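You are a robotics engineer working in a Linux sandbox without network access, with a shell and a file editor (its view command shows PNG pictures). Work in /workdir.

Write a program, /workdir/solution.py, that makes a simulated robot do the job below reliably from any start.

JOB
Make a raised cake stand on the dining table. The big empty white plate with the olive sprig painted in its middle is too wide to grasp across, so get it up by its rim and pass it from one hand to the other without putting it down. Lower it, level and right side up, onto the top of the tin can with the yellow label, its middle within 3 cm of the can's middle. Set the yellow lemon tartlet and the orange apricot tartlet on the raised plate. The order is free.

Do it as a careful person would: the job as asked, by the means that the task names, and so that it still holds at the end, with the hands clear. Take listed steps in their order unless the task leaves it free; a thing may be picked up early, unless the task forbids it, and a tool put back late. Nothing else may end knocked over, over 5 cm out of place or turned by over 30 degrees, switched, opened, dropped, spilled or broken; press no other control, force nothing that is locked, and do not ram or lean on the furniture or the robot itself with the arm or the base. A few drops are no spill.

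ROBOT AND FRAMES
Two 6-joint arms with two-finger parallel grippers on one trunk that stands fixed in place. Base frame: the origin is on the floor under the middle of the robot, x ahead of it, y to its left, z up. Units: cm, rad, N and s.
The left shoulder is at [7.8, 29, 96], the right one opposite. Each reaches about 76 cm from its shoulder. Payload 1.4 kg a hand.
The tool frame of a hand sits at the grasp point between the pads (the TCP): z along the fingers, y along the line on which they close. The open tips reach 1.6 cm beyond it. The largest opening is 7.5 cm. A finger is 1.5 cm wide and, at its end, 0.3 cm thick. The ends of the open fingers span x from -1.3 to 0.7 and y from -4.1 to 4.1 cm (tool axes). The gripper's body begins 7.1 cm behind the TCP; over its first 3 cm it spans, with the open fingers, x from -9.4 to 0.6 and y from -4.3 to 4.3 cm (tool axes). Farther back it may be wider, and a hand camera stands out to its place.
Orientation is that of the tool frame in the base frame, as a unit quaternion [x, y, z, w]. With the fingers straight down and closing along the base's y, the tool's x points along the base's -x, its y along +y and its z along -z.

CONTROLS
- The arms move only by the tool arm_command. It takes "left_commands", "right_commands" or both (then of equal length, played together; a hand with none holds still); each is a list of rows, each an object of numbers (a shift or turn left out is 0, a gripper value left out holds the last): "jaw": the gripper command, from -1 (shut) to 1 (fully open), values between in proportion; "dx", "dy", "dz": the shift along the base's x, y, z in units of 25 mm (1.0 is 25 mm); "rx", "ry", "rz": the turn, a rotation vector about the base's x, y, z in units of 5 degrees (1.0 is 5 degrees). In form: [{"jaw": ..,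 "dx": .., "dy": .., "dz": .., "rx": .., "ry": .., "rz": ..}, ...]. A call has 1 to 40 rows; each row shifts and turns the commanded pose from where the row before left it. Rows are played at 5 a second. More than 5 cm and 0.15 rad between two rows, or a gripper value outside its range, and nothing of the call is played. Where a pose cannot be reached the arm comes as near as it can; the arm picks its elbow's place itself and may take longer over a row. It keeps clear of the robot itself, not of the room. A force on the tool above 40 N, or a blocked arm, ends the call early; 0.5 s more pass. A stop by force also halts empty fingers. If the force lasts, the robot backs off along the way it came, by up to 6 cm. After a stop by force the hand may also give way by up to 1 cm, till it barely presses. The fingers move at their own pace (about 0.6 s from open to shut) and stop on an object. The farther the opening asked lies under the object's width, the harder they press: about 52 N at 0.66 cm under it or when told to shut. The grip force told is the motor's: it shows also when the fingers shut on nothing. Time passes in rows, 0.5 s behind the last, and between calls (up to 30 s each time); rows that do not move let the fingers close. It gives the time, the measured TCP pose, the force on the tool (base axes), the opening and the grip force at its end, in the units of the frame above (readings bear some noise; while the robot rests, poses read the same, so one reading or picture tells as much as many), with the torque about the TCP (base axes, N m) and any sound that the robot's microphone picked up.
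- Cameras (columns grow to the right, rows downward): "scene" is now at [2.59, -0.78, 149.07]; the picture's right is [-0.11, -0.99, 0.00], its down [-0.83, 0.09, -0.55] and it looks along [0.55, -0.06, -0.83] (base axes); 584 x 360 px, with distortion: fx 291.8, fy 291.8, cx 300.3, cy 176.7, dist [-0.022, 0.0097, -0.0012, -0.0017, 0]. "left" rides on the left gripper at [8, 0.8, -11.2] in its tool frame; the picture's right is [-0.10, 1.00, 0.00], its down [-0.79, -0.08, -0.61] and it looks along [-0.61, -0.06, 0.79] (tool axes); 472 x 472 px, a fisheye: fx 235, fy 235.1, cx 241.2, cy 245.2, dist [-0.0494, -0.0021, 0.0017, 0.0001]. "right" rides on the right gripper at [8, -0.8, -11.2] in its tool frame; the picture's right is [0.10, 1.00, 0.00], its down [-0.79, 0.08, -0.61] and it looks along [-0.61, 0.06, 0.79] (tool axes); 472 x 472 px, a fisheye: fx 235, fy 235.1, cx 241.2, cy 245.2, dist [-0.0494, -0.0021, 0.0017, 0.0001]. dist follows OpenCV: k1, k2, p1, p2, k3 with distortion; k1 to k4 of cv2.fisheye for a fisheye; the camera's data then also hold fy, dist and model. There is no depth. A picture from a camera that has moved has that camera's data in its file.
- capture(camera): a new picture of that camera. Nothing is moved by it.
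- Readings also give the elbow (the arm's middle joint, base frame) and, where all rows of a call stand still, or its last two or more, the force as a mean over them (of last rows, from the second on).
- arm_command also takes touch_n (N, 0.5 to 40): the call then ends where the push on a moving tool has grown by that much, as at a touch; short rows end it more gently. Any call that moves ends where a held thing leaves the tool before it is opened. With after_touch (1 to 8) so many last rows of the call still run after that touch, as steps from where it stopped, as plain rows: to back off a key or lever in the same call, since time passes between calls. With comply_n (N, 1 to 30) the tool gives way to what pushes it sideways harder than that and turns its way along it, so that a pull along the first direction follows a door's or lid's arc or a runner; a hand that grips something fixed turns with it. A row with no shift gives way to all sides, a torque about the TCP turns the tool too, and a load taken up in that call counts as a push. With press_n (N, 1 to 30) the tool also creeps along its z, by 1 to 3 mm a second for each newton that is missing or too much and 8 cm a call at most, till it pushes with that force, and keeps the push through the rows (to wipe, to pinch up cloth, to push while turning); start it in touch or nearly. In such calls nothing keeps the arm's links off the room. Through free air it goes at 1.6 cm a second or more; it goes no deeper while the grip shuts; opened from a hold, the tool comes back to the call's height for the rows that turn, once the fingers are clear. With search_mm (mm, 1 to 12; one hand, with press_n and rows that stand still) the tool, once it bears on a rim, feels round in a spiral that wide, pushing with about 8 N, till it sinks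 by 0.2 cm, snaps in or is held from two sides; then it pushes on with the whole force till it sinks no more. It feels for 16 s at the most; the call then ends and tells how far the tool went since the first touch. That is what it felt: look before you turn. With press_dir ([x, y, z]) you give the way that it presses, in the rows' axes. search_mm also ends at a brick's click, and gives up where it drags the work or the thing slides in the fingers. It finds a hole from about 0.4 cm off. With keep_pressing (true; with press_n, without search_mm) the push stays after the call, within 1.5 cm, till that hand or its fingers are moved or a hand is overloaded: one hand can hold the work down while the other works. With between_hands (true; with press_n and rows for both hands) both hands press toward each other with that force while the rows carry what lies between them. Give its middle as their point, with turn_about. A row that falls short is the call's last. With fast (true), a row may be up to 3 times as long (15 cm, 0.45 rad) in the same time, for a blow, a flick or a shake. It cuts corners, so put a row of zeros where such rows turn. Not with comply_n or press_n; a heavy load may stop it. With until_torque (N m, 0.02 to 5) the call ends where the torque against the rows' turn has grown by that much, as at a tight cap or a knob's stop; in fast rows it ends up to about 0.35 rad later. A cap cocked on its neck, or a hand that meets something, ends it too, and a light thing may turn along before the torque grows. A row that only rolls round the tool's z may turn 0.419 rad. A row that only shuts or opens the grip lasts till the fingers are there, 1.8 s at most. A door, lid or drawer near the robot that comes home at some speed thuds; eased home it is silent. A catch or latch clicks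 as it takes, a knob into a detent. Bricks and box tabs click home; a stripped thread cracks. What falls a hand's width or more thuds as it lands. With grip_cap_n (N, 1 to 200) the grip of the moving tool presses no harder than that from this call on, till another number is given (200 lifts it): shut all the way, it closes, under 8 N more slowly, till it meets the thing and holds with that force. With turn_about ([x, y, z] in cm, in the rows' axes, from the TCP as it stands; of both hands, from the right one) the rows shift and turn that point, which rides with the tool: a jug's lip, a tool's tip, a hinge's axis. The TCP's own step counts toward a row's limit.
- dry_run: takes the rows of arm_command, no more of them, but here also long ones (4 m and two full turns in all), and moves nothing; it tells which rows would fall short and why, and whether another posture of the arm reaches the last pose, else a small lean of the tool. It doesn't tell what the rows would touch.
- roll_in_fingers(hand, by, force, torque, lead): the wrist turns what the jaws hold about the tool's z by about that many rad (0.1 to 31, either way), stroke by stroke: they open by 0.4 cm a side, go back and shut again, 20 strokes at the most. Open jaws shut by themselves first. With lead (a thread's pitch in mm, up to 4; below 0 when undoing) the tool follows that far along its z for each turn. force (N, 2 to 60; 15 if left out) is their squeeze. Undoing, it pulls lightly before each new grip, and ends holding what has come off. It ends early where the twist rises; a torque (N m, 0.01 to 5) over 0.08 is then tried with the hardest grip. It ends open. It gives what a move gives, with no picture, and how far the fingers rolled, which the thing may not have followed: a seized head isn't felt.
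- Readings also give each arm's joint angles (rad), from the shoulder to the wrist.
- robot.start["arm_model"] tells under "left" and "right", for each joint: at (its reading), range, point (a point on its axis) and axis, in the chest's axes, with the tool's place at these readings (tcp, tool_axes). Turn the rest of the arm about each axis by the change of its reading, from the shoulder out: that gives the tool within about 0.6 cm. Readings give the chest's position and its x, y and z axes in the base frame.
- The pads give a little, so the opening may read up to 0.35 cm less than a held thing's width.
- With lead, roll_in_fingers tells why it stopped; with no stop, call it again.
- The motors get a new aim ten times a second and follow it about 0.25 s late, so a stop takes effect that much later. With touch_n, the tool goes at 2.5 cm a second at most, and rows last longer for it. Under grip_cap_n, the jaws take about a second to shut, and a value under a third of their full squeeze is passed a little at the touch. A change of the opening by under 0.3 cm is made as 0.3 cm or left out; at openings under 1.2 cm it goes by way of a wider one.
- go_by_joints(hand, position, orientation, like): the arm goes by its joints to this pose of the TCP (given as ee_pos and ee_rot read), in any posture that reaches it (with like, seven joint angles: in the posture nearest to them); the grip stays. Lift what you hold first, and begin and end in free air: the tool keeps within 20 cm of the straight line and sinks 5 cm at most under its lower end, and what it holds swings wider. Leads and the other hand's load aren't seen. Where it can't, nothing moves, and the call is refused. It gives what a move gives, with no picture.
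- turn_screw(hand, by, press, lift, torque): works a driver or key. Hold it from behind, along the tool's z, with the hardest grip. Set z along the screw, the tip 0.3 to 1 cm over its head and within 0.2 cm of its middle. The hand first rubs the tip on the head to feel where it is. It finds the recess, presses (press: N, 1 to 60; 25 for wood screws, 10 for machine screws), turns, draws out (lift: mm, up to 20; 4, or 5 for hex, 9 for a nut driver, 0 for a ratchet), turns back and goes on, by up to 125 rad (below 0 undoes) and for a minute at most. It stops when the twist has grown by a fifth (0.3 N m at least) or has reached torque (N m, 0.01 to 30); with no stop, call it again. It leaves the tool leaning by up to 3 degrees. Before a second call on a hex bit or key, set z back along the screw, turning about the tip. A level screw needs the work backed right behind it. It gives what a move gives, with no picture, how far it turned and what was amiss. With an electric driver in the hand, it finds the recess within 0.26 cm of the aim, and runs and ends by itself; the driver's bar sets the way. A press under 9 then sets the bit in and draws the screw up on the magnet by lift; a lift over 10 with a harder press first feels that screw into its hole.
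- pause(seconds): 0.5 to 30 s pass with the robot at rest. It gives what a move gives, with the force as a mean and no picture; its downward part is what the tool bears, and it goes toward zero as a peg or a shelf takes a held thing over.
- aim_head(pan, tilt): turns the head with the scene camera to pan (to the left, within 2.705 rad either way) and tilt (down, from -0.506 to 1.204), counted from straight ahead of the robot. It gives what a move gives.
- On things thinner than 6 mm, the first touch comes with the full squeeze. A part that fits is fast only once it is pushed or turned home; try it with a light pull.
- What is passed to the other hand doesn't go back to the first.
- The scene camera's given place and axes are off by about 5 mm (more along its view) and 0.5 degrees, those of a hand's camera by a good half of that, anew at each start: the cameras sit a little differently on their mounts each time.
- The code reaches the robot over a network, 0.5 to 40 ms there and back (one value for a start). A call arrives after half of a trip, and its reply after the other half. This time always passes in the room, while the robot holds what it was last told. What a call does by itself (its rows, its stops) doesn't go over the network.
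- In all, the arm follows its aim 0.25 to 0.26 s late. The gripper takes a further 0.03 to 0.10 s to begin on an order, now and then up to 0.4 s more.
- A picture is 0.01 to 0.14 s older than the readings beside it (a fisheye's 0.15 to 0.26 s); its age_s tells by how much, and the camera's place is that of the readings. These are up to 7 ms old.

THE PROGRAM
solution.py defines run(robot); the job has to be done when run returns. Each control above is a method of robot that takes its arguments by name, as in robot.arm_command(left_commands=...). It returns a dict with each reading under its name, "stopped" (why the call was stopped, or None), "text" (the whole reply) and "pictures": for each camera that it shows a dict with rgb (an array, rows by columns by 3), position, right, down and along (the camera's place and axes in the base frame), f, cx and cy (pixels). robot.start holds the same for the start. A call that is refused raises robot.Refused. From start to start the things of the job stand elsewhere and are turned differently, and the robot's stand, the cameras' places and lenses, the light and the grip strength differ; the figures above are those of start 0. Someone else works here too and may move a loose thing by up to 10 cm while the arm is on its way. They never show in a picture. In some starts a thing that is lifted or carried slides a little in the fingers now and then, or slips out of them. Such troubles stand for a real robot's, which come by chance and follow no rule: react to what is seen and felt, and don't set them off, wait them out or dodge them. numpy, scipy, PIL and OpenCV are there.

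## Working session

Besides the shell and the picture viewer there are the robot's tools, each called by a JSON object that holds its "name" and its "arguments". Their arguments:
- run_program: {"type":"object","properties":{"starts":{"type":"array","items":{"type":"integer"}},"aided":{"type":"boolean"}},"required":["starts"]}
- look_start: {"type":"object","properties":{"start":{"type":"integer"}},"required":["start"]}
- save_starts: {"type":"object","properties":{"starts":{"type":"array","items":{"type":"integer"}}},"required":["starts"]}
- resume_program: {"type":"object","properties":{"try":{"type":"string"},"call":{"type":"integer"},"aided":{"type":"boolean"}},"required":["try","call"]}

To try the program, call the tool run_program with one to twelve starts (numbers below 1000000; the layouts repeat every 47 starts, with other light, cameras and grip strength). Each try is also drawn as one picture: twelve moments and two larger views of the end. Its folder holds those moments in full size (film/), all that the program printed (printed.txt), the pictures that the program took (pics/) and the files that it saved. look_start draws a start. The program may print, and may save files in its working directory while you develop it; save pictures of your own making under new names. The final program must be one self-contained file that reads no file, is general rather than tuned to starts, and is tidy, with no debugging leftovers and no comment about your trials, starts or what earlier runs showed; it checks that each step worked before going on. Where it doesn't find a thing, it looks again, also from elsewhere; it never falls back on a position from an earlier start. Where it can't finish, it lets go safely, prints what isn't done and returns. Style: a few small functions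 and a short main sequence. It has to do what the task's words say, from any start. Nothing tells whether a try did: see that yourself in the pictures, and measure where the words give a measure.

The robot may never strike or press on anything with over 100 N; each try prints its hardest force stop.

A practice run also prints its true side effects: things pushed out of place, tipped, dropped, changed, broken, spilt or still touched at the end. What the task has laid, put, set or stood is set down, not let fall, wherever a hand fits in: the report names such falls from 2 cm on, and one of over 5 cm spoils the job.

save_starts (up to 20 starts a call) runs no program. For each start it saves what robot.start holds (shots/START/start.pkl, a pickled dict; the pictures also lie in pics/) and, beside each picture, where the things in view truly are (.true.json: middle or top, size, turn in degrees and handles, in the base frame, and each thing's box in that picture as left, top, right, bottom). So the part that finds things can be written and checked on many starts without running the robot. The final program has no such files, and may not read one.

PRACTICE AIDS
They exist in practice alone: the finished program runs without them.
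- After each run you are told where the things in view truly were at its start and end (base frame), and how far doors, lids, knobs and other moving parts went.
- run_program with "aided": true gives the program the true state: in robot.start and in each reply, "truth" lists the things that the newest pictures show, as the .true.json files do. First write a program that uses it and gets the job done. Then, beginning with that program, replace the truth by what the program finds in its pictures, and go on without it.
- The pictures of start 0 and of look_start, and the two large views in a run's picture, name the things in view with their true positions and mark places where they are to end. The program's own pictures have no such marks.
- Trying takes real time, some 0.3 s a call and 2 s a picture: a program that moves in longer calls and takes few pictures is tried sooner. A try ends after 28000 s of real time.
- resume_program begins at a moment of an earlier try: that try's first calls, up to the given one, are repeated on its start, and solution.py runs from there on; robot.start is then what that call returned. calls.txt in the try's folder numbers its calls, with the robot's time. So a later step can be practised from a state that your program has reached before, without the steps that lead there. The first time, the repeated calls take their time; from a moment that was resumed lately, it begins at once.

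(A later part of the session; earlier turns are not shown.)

View /workdir/dev/v.png

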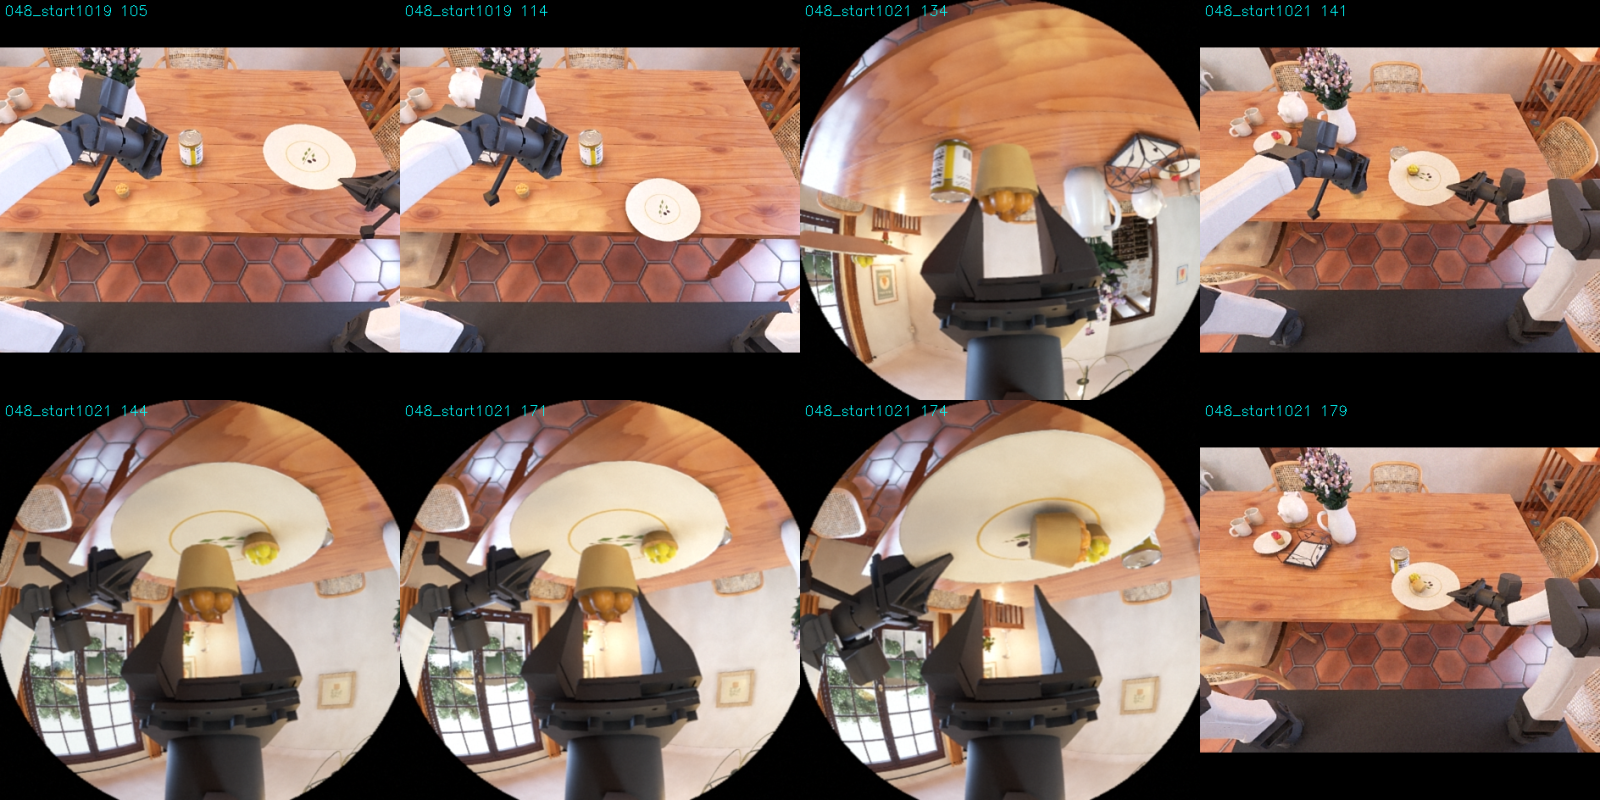

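```bash
cd /workdir && cat build.sh && wc -l src/*.py && cat src/a_base.py src/c_arm.py
```

```text
#!/bin/sh
cd /workdir; cat src/a_base.py src/b_vision.py src/c_arm.py src/d_task.py > solution.py
[ "$1" = final ] || cat dev/hook.py >> solution.py
python3 -c "import ast;ast.parse(open('/workdir/solution.py').read())"
   68 src/a_base.py
  195 src/b_vision.py
  173 src/c_arm.py
  468 src/d_task.py
  904 total
"""Builds a cake stand: plate up by its rim, from hand to hand, onto the can, two tartlets on it.

Units are cm, rad and N, in the robot's base frame.
"""
from collections import namedtuple
from contextlib import suppress
from itertools import product

import cv2
import numpy as np
from scipy.ndimage import maximum_filter
from scipy.optimize import least_squares
from scipy.spatial.transform import Rotation

deg = np.radians
UP = np.array([0.0, 0.0, 1.0])
DINING_HEIGHT = 76.0            # first guess of the table's top; the plate's outline gives the real one

# All things are round: rings of (radius, height), counted from the middle of their foot.
SHAPES = {
    "plate": np.array([(7.0, 0.0), (12.42, 1.45), (12.42, 1.8)]),
    "can": np.array([(4.25, 0.0), (4.25, 11.5)]),
    "lemon": np.array([(1.55, 1.65), (1.85, 2.1), (1.45, 2.7), (0.5, 3.15)]),      # its fruit; the crust is too pale
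    "apricot": np.array([(1.65, 0.0), (2.22, 3.05), (1.7, 4.0), (0.55, 4.6)]),
}
PLATE_WEIGHT, PLATE_FLOOR = 4.5, 0.8
TARTLETS = ("lemon", "apricot")

Seen = namedtuple("Seen", "foot axis quality")


class Trouble(Exception):
    """A step did not work out."""


def level_at(foot):
    return Seen(foot, UP, 1.0)


def unit(v):
    return v / np.linalg.norm(v, axis=-1, keepdims=True)


def bearing(angle):
    return np.array([np.cos(angle), np.sin(angle), 0.0])


def direction(start, goal):
    return np.arctan2(goal[1] - start[1], goal[0] - start[0])


def apart(a, b):
    """Horizontal distance."""
    return float(np.hypot(a[0] - b[0], a[1] - b[1]))


def turn(vector):
    return Rotation.from_rotvec(vector).as_matrix()


def tipping(axis):
    """The shortest turn that takes the vertical to this axis."""
    return turn(np.cross(UP, axis) / np.sinc(tilt(axis) / np.pi))


def tilt(axis):
    return float(np.arccos(np.clip(axis[2], -1, 1)))



# ---------------------------------------------------------------- moving

def grip_frame(heading, pitch, roll=0.0):
    """Tool axes with the fingers along heading, pitched down; at roll 0 the camera is underneath."""
    along = np.cos(pitch) * bearing(heading) - np.sin(pitch) * UP
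    across = bearing(heading + np.pi / 2)
    return np.column_stack([np.cross(across, along), across, along]) @ turn(roll * UP)


def turn_between(first, second):
    return Rotation.from_matrix(second @ first.T).as_rotvec()


def moved(pose, step):
    return pose[0] + step[:3], turn(step[3:]) @ pose[1]


def eased(count):
    return (1 - np.cos(np.pi * np.arange(1, count + 1) / count)) / 2


def rows_for(step, count):
    """A shift and turn as so many equal rows."""
    row = step / count / np.repeat([2.5, deg(5)], 3)
    return [dict(zip(("dx", "dy", "dz", "rx", "ry", "rz"), map(float, row)))] * count


class Arm:
    """One arm: its geometry, its moves and its camera. A pose is (position, matrix of the tool's axes)."""

    UPPER, FORE, BEND, WRIST, HAND, OFFSET = 26.4, 25.22, 0.24, 7.4, 16.62, 4.4
    STIFFNESS = np.array([9000, 9000, 9000, 850, 750, 750])     # N cm / rad
    CAMERA = np.array([8.9, 0, -12.4])                          # middle of its housing, in the tool's axes
    STAND = np.array([17, 44, 87])                              # upper front corner of the robot's stand

    def __init__(self, robot, name, readings):
        self.robot, self.name, self.readings = robot, name, readings
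        self.side = 1 if name == "left" else -1
        self.base = np.array(readings["chest position"]) + [6, 30 * self.side, 0]
        self.load = None

    @property
    def pose(self):
        return (np.array(self.readings[f"{self.name}_ee_pos"]),
                Rotation.from_quat(self.readings[f"{self.name}_ee_rot"]).as_matrix())

    @property
    def gap(self):
        return self.readings[f"{self.name}_finger_gap"]

    @property
    def squeeze(self):
        return self.readings[f"{self.name}_grip_force"]

    def joints(self, position, axes):
        """The joint angles of a pose, and by how much the arm could stretch farther."""
        x, z = axes[:, 0], axes[:, 2]
        wrist = position - self.HAND * z - self.OFFSET * x - self.base
        swivel = np.arctan2(wrist[1], wrist[0])
        out = bearing(swivel)
        dip = np.arctan2(z @ out, z[2]) % (2 * np.pi)
        far, high = wrist @ out - self.WRIST * np.sin(dip) - 2, wrist[2] - self.WRIST * np.cos(dip)
        span = np.hypot(far, high)
        elbow = np.arccos(np.clip((span ** 2 - self.UPPER ** 2 - self.FORE ** 2) / (2 * self.UPPER * self.FORE), -1, 1))
        shoulder = np.arctan2(far, high) - np.arctan2(self.FORE * np.sin(elbow), self.UPPER + self.FORE * np.cos(elbow))
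        plain = np.cos(dip) * out - np.sin(dip) * UP
        angles = [swivel, shoulder, elbow, dip - shoulder - elbow - self.BEND,
                  np.arcsin(z @ bearing(swivel + np.pi / 2)), np.arctan2(np.cross(plain, x) @ z, plain @ x)]
        return np.array(angles), self.UPPER + self.FORE - span

    def pose_at(self, angles):
        swivel, shoulder, elbow, nod, yaw, roll = angles
        link = lambda angle: np.sin(angle) * bearing(swivel) + np.cos(angle) * UP
        dip = shoulder + elbow + self.BEND + nod
        wrist = (self.base + 2 * bearing(swivel) + self.UPPER * link(shoulder)
                 + self.FORE * link(shoulder + elbow) + self.WRIST * link(dip))
        z = np.cos(yaw) * link(dip) + np.sin(yaw) * bearing(swivel + np.pi / 2)
        x = turn(roll * z) @ link(dip + np.pi / 2)
        return wrist + self.HAND * z + self.OFFSET * x, np.column_stack([x, np.cross(z, x), z])

    def ease(self, *poses):
        """The least distance, in rad, from the arm's limits over these poses; below 0 is out of reach."""
        margins = []
        for position, axes in poses:
            (_, shoulder, elbow, nod, yaw, roll), stretch = self.joints(position, axes)
            off_stand = np.linalg.norm(np.maximum(np.abs(position + axes @ self.CAMERA) - self.STAND, 0)) - 2.5
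            margins += [2 - shoulder, 2.7 - elbow, 1.4 - abs(nod), 2 * (1.4 - abs(yaw)), 2 - abs(roll),
                        stretch / 10, off_stand / 10]
        return min(margins)

    def within_reach(self, pose):
        """The pose, drawn in as far as the stretched arm needs."""
        lacking = max(0.2 - self.joints(*pose)[1], 0)
        return pose[0] - lacking * bearing(direction(self.base, pose[0])), pose[1]

    def sag(self, pose, middle):
        """The shift and turn by which the soft joints give under a plate whose middle (tool axes) is this."""
        angles = self.joints(*pose)[0]
        position, axes = self.pose_at(angles)
        nudged = [self.pose_at(angles + 1e-3 * joint) for joint in np.eye(6)]
        levers = np.array([(position - place + (axes - turned) @ middle)[2] for place, turned in nudged]) / 1e-3
        place, turned = self.pose_at(angles + PLATE_WEIGHT * levers / self.STIFFNESS)
        return np.append(place - position, turn_between(axes, turned))

    def command(self, rows, **options):
        for first in range(0, len(rows), 40):
            reply = self.robot.arm_command(**{f"{self.name}_commands": rows[first:first + 40]}, **options)
            self.readings.update(reply)
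            if reply["stopped"]:
                raise Trouble(f"the {self.name} arm {reply['stopped']}")

    def follow(self, poses, gap=None, **options):
        rows, (position, axes) = [], self.pose
        jaw = {} if gap is None else {"jaw": gap / 3.75 - 1}
        for goal, goal_axes in poses:
            step = np.append(goal - position, turn_between(axes, goal_axes))
            count = int(max(np.linalg.norm(step[:3]) / 4, np.linalg.norm(step[3:]) / 0.14)) + 1
            rows += [{**row, **jaw} for row in rows_for(step, count)]
            position, axes = goal, goal_axes
        self.command(rows + [{}], **options)

    def line(self, goal, goal_axes=None, speed=10, **options):
        """A straight move that starts and ends softly."""
        position, axes = self.pose
        twist = np.zeros(3) if goal_axes is None else turn_between(axes, goal_axes)
        count = int(5 * (np.linalg.norm(goal - position) + 25 * np.linalg.norm(twist)) / speed) + 2
        self.follow([(position + s * (goal - position), turn(s * twist) @ axes) for s in eased(count)], **options)

    def shift(self, offset, **options):
        self.line(self.pose[0] + offset, **options)

    def settle(self, goal, goal_axes, **options):
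        """A straight move, and another one for what the soft joints left over."""
        self.line(goal, goal_axes, **options)
        if np.linalg.norm(goal - self.pose[0]) > 0.25:
            self.line(goal, goal_axes, **options)

    def swing(self, goal, goal_axes, **options):
        """A long move through free air, joint by joint; the arm swivels where it is drawn in the most."""
        start, end = self.joints(*self.pose)[0], self.joints(goal, goal_axes)[0]
        outward = apart(goal, self.base) > apart(self.pose[0], self.base)
        via = np.append(end[0], start[1:]) if outward else np.append(start[0], end[1:])
        self.follow([self.pose_at(first + s * (last - first)) for first, last in ((start, via), (via, end))
                     for s in eased(int(np.abs(last - first).max() / 0.1) + 2)], **options)

    def park(self):
        """Out of the head camera's way."""
        place = self.base + [16, 19 * self.side, 6]
        if np.linalg.norm(place - self.pose[0]) > 3:
            self.swing(place, grip_frame(deg(30) * self.side, deg(80)))

    def shut(self):
        self.command([{"jaw": -1}] * 5, grip_cap_n=200)

    def nip(self, gap):
        """Closes with a few newtons, and no farther than to this opening."""
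        with suppress(Trouble):     # fingers that sink into a soft thing may stop the call as if it were gone
            for force in (2, 3):
                self.command([{"jaw": gap / 3.75 - 1}] * 6, grip_cap_n=force)

    def open(self, gap):
        """Opens the fingers little by little."""
        self.load = None
        for _ in range(4):
            if self.gap < gap - 0.4:
                self.command([{"jaw": float(width) / 3.75 - 1} for width in np.linspace(self.gap, gap, 7)[1:]] + [{}])
        if self.gap < gap - 1.5:
            raise Trouble(f"the {self.name} hand does not open")

    def look(self):
        return View(self.robot.capture(camera=self.name)["pictures"][self.name])
```

```bash
cd /workdir && cat src/d_task.py
```

```text
# ---------------------------------------------------------------- planning

LEVEL_PITCH = deg(12)                           # fingers that hold the rim at this pitch hold the plate level
RIM_GRIP = (9.7, 1.0)                           # where they hold it: distance from its middle, height over its foot
SCOOP = dict(pitch=deg(19), roll=deg(87))       # the lower finger lies almost flat, with only its tip on the table
WAIST = {"lemon": 1.55, "apricot": 2.6}         # the height at which a tartlet is held
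SOFT_GAP = 4.05                                 # this opening holds a tartlet without denting it
CAN_HEIGHT = SHAPES["can"][-1, 1]
CARRY_HEIGHT = CAN_HEIGHT + 5.5
WAITING_HEIGHT = CARRY_HEIGHT + 4               # a held plate sinks by that much when a call is stopped
STATION = (52, -6)                              # both hands reach a plate that is held over this place
ASIDE = {"left": (48, 25), "right": (53, -28)}  # here a held plate is out of the way
OFF_CENTRE = 2.2                                # the plate's middle has to be this near to the can's
MOST_TRIES, MOST_ROUNDS = 5, 14                 # for each tartlet, and for the whole job
PLATE_UNDONE = "the plate is not on the middle of the can"


def rim_pose(arm, plate, heading, distance=RIM_GRIP[0], height=RIM_GRIP[1], pitch=LEVEL_PITCH, roll=deg(90)):
    """The hand at the plate's rim, one finger over the other."""
    lean = tipping(plate.axis)
    return (plate.foot + lean @ (height * UP - distance * bearing(heading)),
            lean @ grip_frame(heading, pitch, -arm.side * roll))


def tartlet_pose(name, foot, axes):
    """The hand round a tartlet, with the fingertips just clear of what it stands on."""
    return backed((foot + WAIST[name] * UP, axes), 0.55)


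def backed(pose, distance):
    """A pose farther back along the fingers."""
    return pose[0] - distance * pose[1][:, 2], pose[1]


def over(pose, height):
    """A pose on the slanted way down to a tartlet."""
    return pose[0] + height * (UP - 0.3 * unit(pose[1][:, 2] * [1, 1, 0])), pose[1]


def clearance(pose, gap, things):
    """The least room between the hand, taken as a set of balls, and the things (name: foot)."""
    balls = [(-4.4, 0, -12.5, 3.3), (-4.4, 0, -17, 4), (*Arm.CAMERA, 2), (4, 0, -12, 1.2)]
    for side in (1, -1):
        balls += [(-2, 2 * side, -8.5, 2.8), (-7, 2 * side, -8.5, 2.8)]
        balls += [(x, side * (gap / 2 + y), z, r) for x, y, z, r in (
            (-0.3, 0.3, 0.8, 0.9), (-0.5, 0.7, -2, 1.3), (-3.5, 0.7, -2.5, 1.3),
            (-1, 1.2, -5.5, 1.9), (-4.4, 1.2, -5.5, 1.9), (-7.6, 1.2, -6.5, 1.9))]
    balls = np.array(balls)
    middles, room = pose[0] + balls[:, :3] @ pose[1].T, np.inf
    for name, foot in things.items():
        beside = np.linalg.norm((middles - foot)[:, :2], axis=1) - SHAPES[name][:, 0].max()
        above = middles[:, 2] - foot[2] - SHAPES[name][-1, 1]
        room = min(room, (np.hypot(np.maximum(beside, 0), np.maximum(above, 0)) - balls[:, 3]).min())
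    return room


def in_the_way(plate, arm, pose):
    """Whether a plate that is held up comes near the arm when that reaches for this pose."""
    wrist = backed(pose, arm.HAND)[0]
    return min(apart(plate.foot, point) for point in (*np.linspace(arm.base, wrist), *np.linspace(wrist, pose[0]))) < 22


def holding_heading(arm, foot):
    """The heading at which the arm holds a level plate there, and can let go of it, most easily."""
    def merit(heading):
        grip = rim_pose(arm, level_at(foot), heading)
        return arm.ease(grip, backed(grip, 7))
    return max(direction(arm.base, foot) - arm.side * deg(np.arange(-10, 60, 2.5)), key=merit)


def scooping_heading(arm, plate, things):
    """The heading at which the arm gets under the rim most easily, clear of the things near it."""
    def merit(heading):
        way = [rim_pose(arm, plate, heading, *stop, **SCOOP) for stop in ((16.5, 9), (15, 2.3), (9, 2.3))]
        lifted = [rim_pose(arm, plate, heading, height=height) for height in (5, 12)]
        return arm.ease(*way, *lifted) + 0.1 * min(4, *(clearance(pose, 3, things) for pose in way))
    return max(direction(arm.base, plate.foot) + deg(np.arange(-20, 70, 2.5)), key=merit)


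def tartlet_grip(arm, name, foot, things):
    """The hand's pose and opening with which it reaches a tartlet and keeps clear of the things near it."""
    straight = direction(arm.base, foot)

    def merit(choice):
        heading, pitch, gap = choice
        grip = tartlet_pose(name, foot, grip_frame(heading, pitch))
        room = min(clearance(over(grip, height), gap, things) for height in (0, 5))
        return (0.5 * min(room, 3) + 1.5 * min(room, 1) + 10 * min(arm.ease(grip, over(grip, 10)), 0.2) + 0.4 * gap
                - 0.3 * abs(heading - straight) - 2 * abs(pitch - deg(44)))
    pitches = deg(np.arange(38 if name == "lemon" else 32, 47, 2))     # flatter, the camera meets the table
    heading, pitch, gap = max(product(straight + deg(np.arange(-60, 61, 6)), pitches, (7.5, 6.3)), key=merit)
    return tartlet_pose(name, foot, grip_frame(heading, pitch)), gap


def free_place(plate, axes, others):
    """A place on the plate's flat floor, counted from its foot, where the fingers clear the other tartlet."""
    heading = direction(np.zeros(3), axes[:, 2])
    places = [4.4 * bearing(heading + deg(angle)) for angle in (110, -135, 135, -110, 80, -80, 180, 0)]

    def merit(place):
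        room = clearance((plate.foot + place + 3.2 * UP, axes), 5.8, others)
        return min([room, 0.5] + [apart(plate.foot + place, foot) - 5 for foot in others.values()])
    return max(places, key=merit) + PLATE_FLOOR * UP


# ---------------------------------------------------------------- the job

class Job:
    """The steps. Each does nothing if it is not needed, and raises Trouble if it does not work out."""

    def __init__(self, robot):
        self.robot, self.readings = robot, dict(robot.start)
        self.left, self.right = Arm(robot, "left", self.readings), Arm(robot, "right", self.readings)
        self.table, self.pan = DINING_HEIGHT, None
        self.can = None             # the can, as last seen
        self.rest = None            # where the plate lay
        self.plate_grip = None      # the plate in the axes of the hand that holds it
        self.picked_at = None       # the pose in which the held tartlet was taken
        self.passed = False
        self.tries = dict.fromkeys(TARTLETS, 0)

    # -- looking

    def look(self, pan=0.0):
        if pan != self.pan:
            self.robot.aim_head(pan=pan, tilt=0.95)
            self.pan = pan
        return View(self.robot.capture(camera="scene")["pictures"]["scene"])

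    def search(self, finder, what):
        """Looks ahead and, if that shows nothing, to both sides."""
        for pan in (0.0, -0.4, 0.4):
            view = self.look(pan)
            seen = finder(view)
            if seen:
                return seen, view
        raise Trouble(f"the {what} is not to be seen")

    def above(self, place, height=0.0):
        return np.array([place[0], place[1], self.table + height])

    def spot_can(self, view, plate=None):
        """Notes where the can stands, unless the held plate hides part of it."""
        can = find_can(view, self.above((60, 0)), 38)
        if not can or plate and any(covered(view, "plate", plate, can.foot + p) for p in ring_points(SHAPES["can"], 8)):
            return None
        self.can = can
        return can

    def obstacles(self):
        return {"can": self.can.foot} if self.can else {}

    def raised_plate(self, view):
        """The plate, if it lies on the can. Its height then tells more exactly how far off the can stands."""
        plate = self.can and find_plate(view, self.can.foot + CAN_HEIGHT * UP, 6)
        if not plate or abs(plate.foot[2] - self.can.foot[2] - CAN_HEIGHT) > 2.5 or tilt(plate.axis) > deg(5):
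            return None
        self.table, sight = plate.foot[2] - CAN_HEIGHT, self.can.foot + CAN_HEIGHT / 2 * UP - view.place
        self.can = level_at(self.can.foot + sight * (self.table - self.can.foot[2]) / sight[2])
        return plate

    def held_plate(self, arm, view=None):
        """The plate as the head camera sees it in this hand."""
        position, axes = arm.pose
        foot = position + axes @ self.plate_grip.foot
        plate = fit(view or self.look(), "plate", foot, axes @ self.plate_grip.axis, reach=12)
        if arm.gap < 0.1 or plate.quality < 0.35 or np.linalg.norm(plate.foot - foot) > 5:
            raise Trouble(f"the plate is not to be seen in the {arm.name} hand")
        self.note_grip(arm, plate)
        return plate

    def note_grip(self, arm, plate):
        position, axes = arm.pose
        arm.load = "plate"
        self.plate_grip = Seen((plate.foot - position) @ axes, plate.axis @ axes, plate.quality)

    @staticmethod
    def plate_from(arm, near):
        """The plate as this hand's camera sees it, which makes up for the errors of the arm's readings."""
        view = arm.look()
        fits = [fit(view, "plate", near.foot, near.axis, reach) for reach in (24, 10)]
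        plate = max(fits, key=lambda seen: seen.quality)
        if plate.quality < 0.35 or apart(plate.foot, near.foot) > 4.5:
            raise Trouble(f"the plate is not where the {arm.name} hand expects it")
        return plate

    @staticmethod
    def still_holds(arm):
        """Whether the hand's load is between its fingers. A softly held tartlet may be seen but not felt."""
        if arm.load not in TARTLETS:
            return arm.load == "plate" and arm.gap > 0.1
        view, foot = arm.look(), arm.pose[0] - tartlet_pose(arm.load, np.zeros(3), arm.pose[1])[0]
        return arm.squeeze > 0.4 or spots_like(view, arm.load, view.yellow, foot, 1.6)[0][1] > 0.1

    # -- the plate

    def carry(self, arm, foot):
        """Brings the held plate to this place, in stages after each of which it is levelled anew."""
        heading, plate = holding_heading(arm, foot), self.held_plate(arm)
        stages = int(apart(plate.foot, foot) / 15) + 1
        for share in [*1 / np.arange(stages, 0, -1), 1, 1]:
            if tilt(plate.axis) < deg(1.7) and np.linalg.norm(plate.foot - foot) < 0.9:
                break
            (position, axes), middle = arm.pose, self.plate_grip.foot
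            spin = turn(share * (heading - direction(position, plate.foot)) * UP) @ tipping(plate.axis).T
            goal = plate.foot + (foot - plate.foot) * [share, share, 1] + spin @ (position - plate.foot), spin @ axes
            arm.line(*moved(goal, arm.sag(arm.pose, middle) - arm.sag(goal, middle)), speed=9)
            plate = self.held_plate(arm)
        if tilt(plate.axis) > deg(6) or np.linalg.norm(plate.foot - foot) > 2.5:
            raise Trouble(f"the {arm.name} hand does not get the plate to its place")
        return plate

    def pinch(self, arm, plate):
        arm.shut()
        if not 0.1 < arm.gap < 1:
            raise Trouble(f"the {arm.name} hand missed the rim")
        self.note_grip(arm, plate)

    def scoop(self, arm, seen):
        """Puts the lower finger under the rim, lays it on the table and slides it in deep."""
        heading = scooping_heading(arm, seen, self.obstacles())
        at = lambda distance, height: rim_pose(arm, plate, heading, distance, height, **SCOOP)
        plate = seen
        arm.swing(*at(16.5, 9), gap=3.0)
        for distance, height in ((15.5, 5), (14.8, 2.8)):
            plate = self.plate_from(arm, plate)
            arm.settle(*at(distance, height))
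        plate = self.plate_from(arm, plate)
        arm.line(*at(10.2, 2.8), speed=3)
        arm.shift((at(10.2, 1.3)[0] - arm.pose[0]) * UP, speed=3)
        for _ in range(3):
            plate = self.plate_from(arm, plate)
            if apart(plate.foot, arm.pose[0]) < 10.2:
                break
            arm.shift((at(9.0, 2)[0] - arm.pose[0]) * [1, 1, 0], speed=2.5)
        if apart(plate.foot, arm.pose[0]) > 11:
            raise Trouble("the finger does not get under the rim")
        self.pinch(arm, plate)

    def take_rim(self, arm, seen):
        """Takes the rim of a plate that is off the table."""
        heading, plate = holding_heading(arm, seen.foot), seen
        arm.swing(*rim_pose(arm, plate, heading, 18, 14), gap=5.5)
        for distance, height in ((16, 10), (16, 7)):
            plate = self.plate_from(arm, plate)
            arm.settle(*rim_pose(arm, plate, heading, distance, height))
        grip = rim_pose(arm, self.plate_from(arm, plate), heading)
        arm.settle(*backed(grip, 6), speed=5)
        arm.settle(*grip, speed=4)
        self.pinch(arm, seen)

    def hoist(self, arm, foot):
        """Takes up the weight of the plate that is pinched there, and brings it up to carrying height."""
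        position, axes = arm.pose
        heading = direction(np.zeros(3), axes[:, 2])
        levelling = turn((LEVEL_PITCH + np.arcsin(axes[2, 2])) * bearing(heading + np.pi / 2))
        lifted = position + 6 * UP - 1.5 * bearing(heading), levelling @ axes
        arm.line(*moved(lifted, -arm.sag(lifted, self.plate_grip.foot)), speed=6)
        self.note_grip(arm, level_at(arm.pose[0] + RIM_GRIP[0] * bearing(heading) - 2 * UP))
        self.carry(arm, self.above(foot, CARRY_HEIGHT))

    def lift_plate(self):
        if "plate" in (self.left.load, self.right.load):
            return
        raised = self.passed and self.raised_plate(self.look())
        if not raised:
            seen, view = self.search(lambda view: find_plate(view, self.above((55, -10)), 50), "plate")
            self.table, self.rest, self.passed = seen.foot[2], seen.foot, False
            self.spot_can(view)
            self.scoop(self.right, seen)
            self.hoist(self.right, seen.foot)
        elif apart(raised.foot, self.can.foot) > OFF_CENTRE:
            self.take_rim(self.left, raised)
            self.hoist(self.left, raised.foot)

    def hand_over(self):
        giver, taker = self.right, self.left
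        if giver.load != "plate":
            return
        if taker.load != "plate":
            self.take_rim(taker, self.carry(giver, self.above(STATION, CARRY_HEIGHT)))
        plate = self.held_plate(taker)
        sags = [arm.sag(arm.pose, (plate.foot - arm.pose[0]) @ arm.pose[1]) for arm in (taker, giver)]
        self.readings.update(self.robot.arm_command(left_commands=rows_for(-sags[0], 10),
                                                    right_commands=rows_for(sags[1], 10)))
        self.held_plate(taker)
        self.passed = True
        self.withdraw(giver)

    def can_is_below(self, arm, height):
        """Whether the hand's camera sees the can under the middle of the level plate, held at this height."""
        position, axes = arm.pose
        lean = axes @ grip_frame(0, LEVEL_PITCH, -arm.side * deg(90)).T
        foot = position + lean @ [RIM_GRIP[0], 0, -height - RIM_GRIP[1]]
        can = fit(arm.look(), "can", foot, lean @ UP, reach=20)
        return can.quality > 0.4 and apart(can.foot, foot) < OFF_CENTRE

    def lower_onto_can(self, arm, unmoved):
        """Lowers the plate onto the can's place. Unless the can is known to stay there, it watches it meanwhile."""
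        top = self.above(self.can.foot, CAN_HEIGHT)
        self.carry(arm, self.above(top, CARRY_HEIGHT))
        plate = self.carry(arm, top + 2.5 * UP)
        if unmoved or self.can_is_below(arm, plate.foot[2] - self.table):
            arm.shift(top - plate.foot, speed=2)
            if unmoved or self.can_is_below(arm, CAN_HEIGHT):
                return True
        self.carry(arm, self.above(top, CARRY_HEIGHT))
        return False

    def set_on_can(self):
        arm, unmoved = self.left, False
        if arm.load != "plate":
            return
        for _ in range(4):
            before = self.can
            if before and self.lower_onto_can(arm, unmoved):
                unloading = arm.sag(arm.pose, self.plate_grip.foot) * [0.4, 0.4, 1, 1, 1, 1]
                arm.command(rows_for(unloading, 12))
                return self.withdraw(arm)
            plate = self.carry(arm, self.above(ASIDE["left"], CARRY_HEIGHT))
            self.search(lambda view: self.spot_can(view, plate), "can")
            unmoved = before and apart(before.foot, self.can.foot) < 1.2
        raise Trouble("the can does not stay in one place")

    # -- the tartlets

    def tartlets_on_table(self):
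        view = self.look()
        plate = self.held_plate(self.right, view)
        self.spot_can(view, plate)
        found = [find_tartlet(view, name, self.above((58, 8)), 36, can=self.can, plate=plate) for name in TARTLETS]
        return {name: seen.foot for name, seen in zip(TARTLETS, found) if seen}

    def spot_tartlet(self, name):
        """Where a tartlet stands, and what around it. If the head camera fails, the left hand's camera looks."""
        arm, found, doubtful = self.left, self.tartlets_on_table(), self.tries[name] == 3
        if name not in found or doubtful:
            self.carry(self.right, self.above(ASIDE["right"], CARRY_HEIGHT))
            found = self.tartlets_on_table()
        foot, things = found.pop(name, None), self.obstacles()
        if foot is not None and not doubtful:
            return foot, {**found, **things}
        for x, y, heading in ((50, 24, -35), (42, 8, 0), (45, 30, 10)):
            arm.swing(self.above((x, y), 23), grip_frame(deg(heading), deg(50)), gap=7.5)
            seen = find_tartlet(arm.look(), name, self.above((x, y)) + 10 * bearing(deg(heading)), 24, can=self.can)
            if seen:
                return self.above(seen.foot), {**found, **things}
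        raise Trouble(f"the {name} tartlet is not to be seen")

    def pick_tartlet(self, name):
        arm = self.left
        self.tries[name] += 1
        foot, things = self.spot_tartlet(name)
        grip, gap = tartlet_grip(arm, name, foot, things)
        plate = self.held_plate(self.right)
        waiting = self.above(ASIDE["right"] if in_the_way(plate, arm, grip) else plate.foot, WAITING_HEIGHT)
        self.carry(self.right, waiting)
        arm.swing(*arm.within_reach(over(grip, 18)), gap=gap)
        for height in (11, 5):
            arm.settle(*arm.within_reach(over(grip, height)))
            seen = find_tartlet(arm.look(), name, foot, 4.8)
            if not seen:
                raise Trouble(f"the {name} tartlet is not where it was")
            foot, grip = seen.foot, tartlet_pose(name, seen.foot, grip[1])
        if apart(grip[0], arm.within_reach(grip)[0]) > 1.6:
            raise Trouble(f"the {name} tartlet is out of reach")
        arm.settle(*arm.within_reach(grip), speed=5)
        arm.nip(SOFT_GAP)
        if arm.gap > 5.2:
            raise Trouble(f"the fingers do not close on the {name} tartlet")
        arm.load, self.picked_at = name, grip
        self.carry(self.right, waiting)

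    def place_tartlet(self):
        arm, station = self.left, self.above(STATION, CARRY_HEIGHT)
        if arm.pose[0][2] < self.table + 12:
            arm.line(*over(self.picked_at, 17), speed=8)
        if not self.still_holds(arm):
            raise Trouble(f"the {arm.load} tartlet is not in the hand")
        heading, axes = direction(arm.base, station), self.picked_at[1]
        axes = turn((heading - direction(np.zeros(3), axes[:, 2])) * UP) @ axes
        arm.line(station + 10 * UP - 22 * bearing(heading - 0.4), axes, speed=14)
        plate = self.carry(self.right, station)
        place = free_place(plate, axes, tartlets_on(self.look(), plate))
        at = lambda height: over(tartlet_pose(arm.load, plate.foot + tipping(plate.axis) @ place, axes), height)
        arm.settle(*at(8))
        plate = self.plate_from(arm, plate)
        arm.settle(*at(2.5))
        arm.settle(*at(-0.1), speed=3)
        self.withdraw(arm)

    def serve(self, name):
        """Sets a tartlet on the plate that the right hand holds."""
        while self.right.load == "plate" and self.left.load != "plate":
            if not self.left.load:
                view = self.look()
                if name in tartlets_on(view, self.held_plate(self.right, view)) or self.tries[name] >= MOST_TRIES:
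                    return
                self.pick_tartlet(name)
            self.place_tartlet()

    # -- clearing up

    def withdraw(self, arm):
        """Opens the hand, takes it away from whatever it was at and parks it."""
        position, axes = arm.pose
        if apart(position, arm.base) > 28 or position[2] < arm.base[2]:
            if axes[2, 2] < -0.45:
                arm.open(5.8)
            else:
                arm.open(3 if position[2] < self.table + 6 else 5)
                arm.line(*backed(arm.pose, 8), speed=5)
            rise = max(self.table + CARRY_HEIGHT + 10 - arm.pose[0][2], 0)
            arm.line(*over(arm.pose, rise), speed=8)
        arm.load = None
        arm.park()

    def clear_hands(self):
        """Takes away each hand that holds nothing, or no longer does."""
        self.readings.update(self.robot.pause(seconds=1))
        for arm in (self.left, self.right):
            if not self.still_holds(arm):
                self.withdraw(arm)

    def put_back(self):
        """Sets whatever the hands still hold down on the table."""
        self.clear_hands()
        for arm in (self.left, self.right):
            if arm.load in TARTLETS:
                arm.line(*over(self.picked_at, 17))
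                arm.settle(*self.picked_at, speed=5)
            elif arm.load and not (arm is self.left and self.right.load):
                spot = self.rest + max(apart(self.rest, arm.base) - 80, 0) * bearing(direction(self.rest, arm.base))
                heading = holding_heading(arm, spot)
                arm.line(*rim_pose(arm, level_at(spot + CARRY_HEIGHT * UP), heading))
                arm.line(*rim_pose(arm, level_at(spot), heading, **SCOOP), speed=4)
            self.withdraw(arm)

    def shortcomings(self):
        """What the head camera shows to be undone."""
        view = self.look()
        plate = self.raised_plate(view)
        served = tartlets_on(view, plate) if plate else {}
        undone = [] if plate and apart(plate.foot, self.can.foot) <= OFF_CENTRE else [PLATE_UNDONE]
        return undone + [f"the {name} tartlet is not on the raised plate" for name in TARTLETS if name not in served]


def run(robot):
    job = Job(robot)
    for _ in range(MOST_ROUNDS):
        try:
            job.clear_hands()
            job.lift_plate()
            for name in TARTLETS:
                job.serve(name)
            job.hand_over()
            job.set_on_can()
            if PLATE_UNDONE not in job.shortcomings():
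                break
        except (Trouble, robot.Refused) as trouble:
            print("Trying again:", trouble)
    else:
        with suppress(Trouble, robot.Refused):
            job.put_back()
    undone = job.shortcomings()
    print("Not done: " + "; ".join(undone) if undone else "Done.")
```

```bash
cd /workdir && cat src/b_vision.py
```

```text
# ---------------------------------------------------------------- seeing

class View:
    """A picture with its camera, and the colour measures that tell the things from the wood."""

    def __init__(self, picture):
        self.rgb = picture["rgb"].astype(np.float32)
        self.place = np.array(picture["position"], float)
        self.axes = Rotation.from_matrix(np.column_stack([picture[k] for k in ("right", "down", "along")])).as_matrix()
        self.focal = np.array([picture["f"], picture.get("fy", picture["f"])])
        self.centre = np.array([picture["cx"], picture["cy"]])
        self.dist = picture.get("dist", np.zeros(5))
        self.fisheye = picture.get("model") == "fisheye"
        smooth = cv2.GaussianBlur(self.rgb, (0, 0), 0.7)
        r, g, b = np.moveaxis(np.log(smooth + 12), 2, 0)
        self.yellow, self.red, self.light = 2 * g - r - b, r - g, smooth.max(axis=2)

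    def project(self, points):
        x, y, z = np.moveaxis((points - self.place) @ self.axes, -1, 0)
        if self.fisheye:
            off = np.hypot(x, y) + 1e-9
            angle = np.arctan2(off, z)
            gain = angle * np.polyval([*self.dist[::-1], 1], angle ** 2) / off
            u, v = x * gain, y * gain
        else:
            k1, k2, p1, p2, k3 = self.dist
            x, y = x / np.maximum(z, 1), y / np.maximum(z, 1)
            r2 = x * x + y * y
            gain = np.polyval([k3, k2, k1, 1], r2)
            u = x * gain + 2 * p1 * x * y + p2 * (r2 + 2 * x * x)
            v = y * gain + 2 * p2 * x * y + p1 * (r2 + 2 * y * y)
        return np.stack([u, v], -1) * self.focal + self.centre

    def at(self, image, points):
        """The image's values where these points of the room show."""
        return sample(image, self.project(points))

    def likeness(self, name, near):
        """An image that is about 1 on this kind of thing and 0 or less on what lies around it."""
        if name == "plate":
            r, g, b = np.moveaxis(self.rgb, 2, 0)
            tone = np.dstack([(r + g + b) / 6, 2 * g - r - b, r - g]) / 40
            white = np.median(self.at(tone, ring_points([(8, 0.7), (9.5, 1.0), (11, 1.4)]) + near), axis=0)
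            return 1 - np.linalg.norm(tone - white, axis=2)
        around = ring_points([(r, 0) for r in ((9, 12, 15) if name == "can" else (4.5, 5.5, 7))]) + near
        lit = self.at(self.light, around) > 0.6 * np.percentile(self.at(self.light, around), 75)
        if name == "can":
            wood = np.percentile(self.at(self.red, around)[lit], 60) if lit.any() else 0.4
            return (wood - self.red) / 0.2
        ground = np.median(self.at(self.yellow, around)[lit]) if lit.any() else 0.0
        if name == "lemon":
            return 2.5 * (self.yellow - ground) / max(self.fruit_colour(near)[0] - ground, 0.3) - 0.8
        return (self.yellow - ground) / 0.3

    def fruit_colour(self, foot):
        """How yellow and how red a tartlet that stands there is, where it is yellowest."""
        points = ring_points(product((0.4, 1.2), (1.5, 2.5, 3.5)), 12) + foot
        yellow, red = self.at(self.yellow, points), self.at(self.red, points)
        fruit = yellow >= np.percentile(yellow, 70)
        return yellow[fruit].mean(), red[fruit].mean()


def sample(image, pixels):
    flat = pixels.reshape(-1, 2).astype(np.float32)
    rows = np.resize(flat, (len(flat) // 1000 + 1, 1000, 2))
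    values = cv2.remap(image, rows, None, cv2.INTER_LINEAR, borderMode=cv2.BORDER_CONSTANT)
    return values.reshape(-1, *image.shape[2:])[:len(flat)].reshape(pixels.shape[:-1] + image.shape[2:])


def ring_points(rings, count=72):
    angle = np.linspace(0, 2 * np.pi, count, endpoint=False)
    return np.vstack([np.column_stack([r * np.cos(angle), r * np.sin(angle), np.full(count, z)]) for r, z in rings])


def outline(view, name, foot, axis, count=120):
    """Evenly spaced points of a thing, in its own frame, that lie on its outline in this view."""
    body = ring_points(SHAPES[name])
    pixels = view.project(body @ tipping(axis).T + foot)
    loop = cv2.convexHull(pixels.astype(np.float32), returnPoints=False)[:, 0]
    loop = np.append(loop, loop[0])
    run = np.append(0, np.cumsum(np.linalg.norm(np.diff(pixels[loop], axis=0), axis=1)))
    steps = np.linspace(0, run[-1], count, endpoint=False)
    return np.column_stack([np.interp(steps, run, c) for c in body[loop].T])


def edges_along(view, image, pixels, outward, reach):
    """For each outline pixel: how far outward the image drops, and whether it clearly does."""
    steps = np.arange(-reach - 2, reach + 2.1, 0.5)
    spots = pixels[:, None] + steps[:, None] * outward[:, None]
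    profile = sample(image, spots)
    capped = np.clip(profile, 0, 1)
    drop = capped[:, 1:-7] - capped[:, 7:-1] + 0.1 * np.tanh(profile[:, 2:-6] - profile[:, 6:-2])
    best = drop.argmax(axis=1)
    rows, window = np.arange(len(pixels))[:, None], best[:, None] + np.arange(8)
    slope = np.maximum(-np.diff(profile, axis=1), 0)[rows, window] ** 2 + 1e-9
    unhidden = sample(view.light, spots)[rows, window].min(axis=1) > 0.3 * np.median(view.light)
    return (slope * (steps[window] + 0.25)).sum(axis=1) / slope.sum(axis=1), (drop.max(axis=1) > 0.3) & unhidden


def fit(view, name, foot, axis=UP, reach=8, standing=False):
    """Fits a thing's outline to the picture. Only the plate may tilt; a standing thing keeps its height."""
    start = np.append(foot, axis[:2] / axis[2])
    free = np.array([1, 1, not standing, name == "plate", name == "plate"], float)
    pose = lambda d: ((start + d * free)[:3], unit(np.append((start + d * free)[3:], 1)))
    change = np.zeros(5)
    for width in (reach, 0.6 * reach, 4, 3, 2):
        body = outline(view, name, *pose(change))
        shown = lambda d: view.project(body @ tipping(pose(d)[1]).T + pose(d)[0])
        pixels = shown(change)
        outward = unit((np.roll(pixels, -1, 0) - np.roll(pixels, 1, 0))[:, ::-1] * [1, -1])
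        offset, clear = edges_along(view, view.likeness(name, pose(change)[0]), pixels, outward, width)
        misses = lambda d: (((shown(d) - pixels) * outward).sum(axis=1) - offset)[clear]
        for scale in (max(width / 4, 0.7), 0.7):
            change = least_squares(lambda d: np.append(misses(d), d * [0.1, 0.1, 0.1, 1, 1]), change,
                                   loss="cauchy", f_scale=scale, x_scale=[1, 1, 1, 0.05, 0.05]).x
    return Seen(*pose(change), np.sum(np.abs(misses(change)) < (1.5 if view.fisheye else 0.9)) / len(body))


def spots_like(view, name, image, centre, span, count=4):
    """The places on a level square round centre where the thing's outline holds most of the image."""
    shape, step = SHAPES[name], 1.5 if name == "plate" else 0.8
    ticks = np.arange(-span, span + 0.1, step)
    feet = centre + np.stack(np.meshgrid(ticks, ticks, [0.0], indexing="ij"), -1)[:, :, 0]
    middle = (shape[0, 1] + shape[-1, 1]) / 2 * UP
    sight = unit(feet + middle - view.place)[:, :, None]
    across = unit(np.cross(sight, UP))
    angle = np.linspace(0, 2 * np.pi, 12, endpoint=False)[:, None] + 0.1
    ways = np.cos(angle) * across + np.sin(angle) * np.cross(sight, across)
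    flat = ways * [1, 1, 0]
    ring = shape[np.argmax(np.linalg.norm(flat, axis=-1)[..., None] * shape[:, 0] + ways[..., 2:] * shape[:, 1], -1)]
    border = ring[..., :1] * unit(flat) + ring[..., 1:] * UP - middle
    value = lambda offsets: view.at(image, feet[:, :, None] + middle + offsets)
    inside = (value(0.35 * border) + value(0.75 * border)).mean(axis=-1) / 2
    outside = np.sort(value(border + 1.3 * ways), axis=-1)
    score = inside - outside[..., 3 if name in TARTLETS else 0:].mean(axis=-1)
    peaks = score == maximum_filter(score, size=int(2 * shape[:, 0].max() / step) | 1)
    order = np.argsort(-score[peaks])[:count]
    return list(zip(feet[peaks][order], score[peaks][order]))


def paleness(view):
    """About 1 on what is much less red than the wood, 0 on the wood."""
    lit = view.light > 0.8 * np.median(view.light)
    return np.clip((np.percentile(view.red[lit], 60) - view.red) / 0.25, 0, 1) * lit


def find_plate(view, centre, span):
    """The plate with the olive sprig, with its foot near the height of centre."""
    for foot, _ in spots_like(view, "plate", paleness(view), centre, span):
        seen = fit(view, "plate", foot, reach=20 if view.fisheye else 8)
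        blue = view.at(view.rgb, ring_points([(r, 0.4) for r in np.arange(0.5, 4, 0.3)]) + seen.foot)[:, 2]
        if seen.quality > 0.4 and abs(seen.foot[2] - centre[2]) < 6 and blue.min() < 0.9 * blue.max():
            return seen
    return None


def find_can(view, centre, span):
    """The can: a pale upright cylinder with yellow on it."""
    for foot, score in spots_like(view, "can", paleness(view), centre, span, count=6):
        seen = fit(view, "can", foot, reach=16 if view.fisheye else 5, standing=not view.fisheye)
        label = view.at(view.yellow, ring_points([(3.8, z) for z in (2, 4, 6)]) + seen.foot)
        if score > 0.25 and seen.quality > 0.3 and np.percentile(label, 97) > np.median(view.yellow) + 0.4:
            return seen
    return None


def covered(view, name, seen, point):
    """Whether a point shows within a thing's outline."""
    border = view.project(outline(view, name, seen.foot, seen.axis) @ tipping(seen.axis).T + seen.foot)
    return cv2.pointPolygonTest(border.astype(np.float32), tuple(view.project(point)), True) > -1


def kind_of_tartlet(view, foot, least_lemon):
    """The lemon tartlet is by far the yellower."""
    yellow, red = view.fruit_colour(foot)
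    return "lemon" if yellow - red > least_lemon else "apricot"


def find_tartlet(view, name, centre, span, **others):
    """A small spot of the tartlet's colour that is not on one of the other things."""
    spots = [foot for foot, score in spots_like(view, name, view.yellow, centre, span, count=8) if score > 0.135
             and not any(covered(view, *other, foot + 2 * UP) for other in others.items() if other[1])]
    found = map(level_at, spots)
    if view.fisheye:
        found = sorted((fit(view, name, foot, reach=15) for foot in [centre] + spots), key=lambda seen: -seen.quality)
    return next((seen for seen in found if seen.quality > 0.35 and np.all(np.abs(seen.foot - centre) <= [span, span, 6])
                 and kind_of_tartlet(view, seen.foot, 0.4 if view.fisheye else 0.5) == name), None)


def tartlets_on(view, plate):
    """The feet of the tartlets that stand on the plate, by name."""
    spots = spots_like(view, "apricot", view.yellow, plate.foot + PLATE_FLOOR * UP, 10, count=3)
    feet = [foot for foot, score in spots if score > 0.12 and apart(foot, plate.foot) < 10]
    return dict(zip(TARTLETS if len(feet) != 1 else [kind_of_tartlet(view, feet[0], 0.4)], feet))
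```

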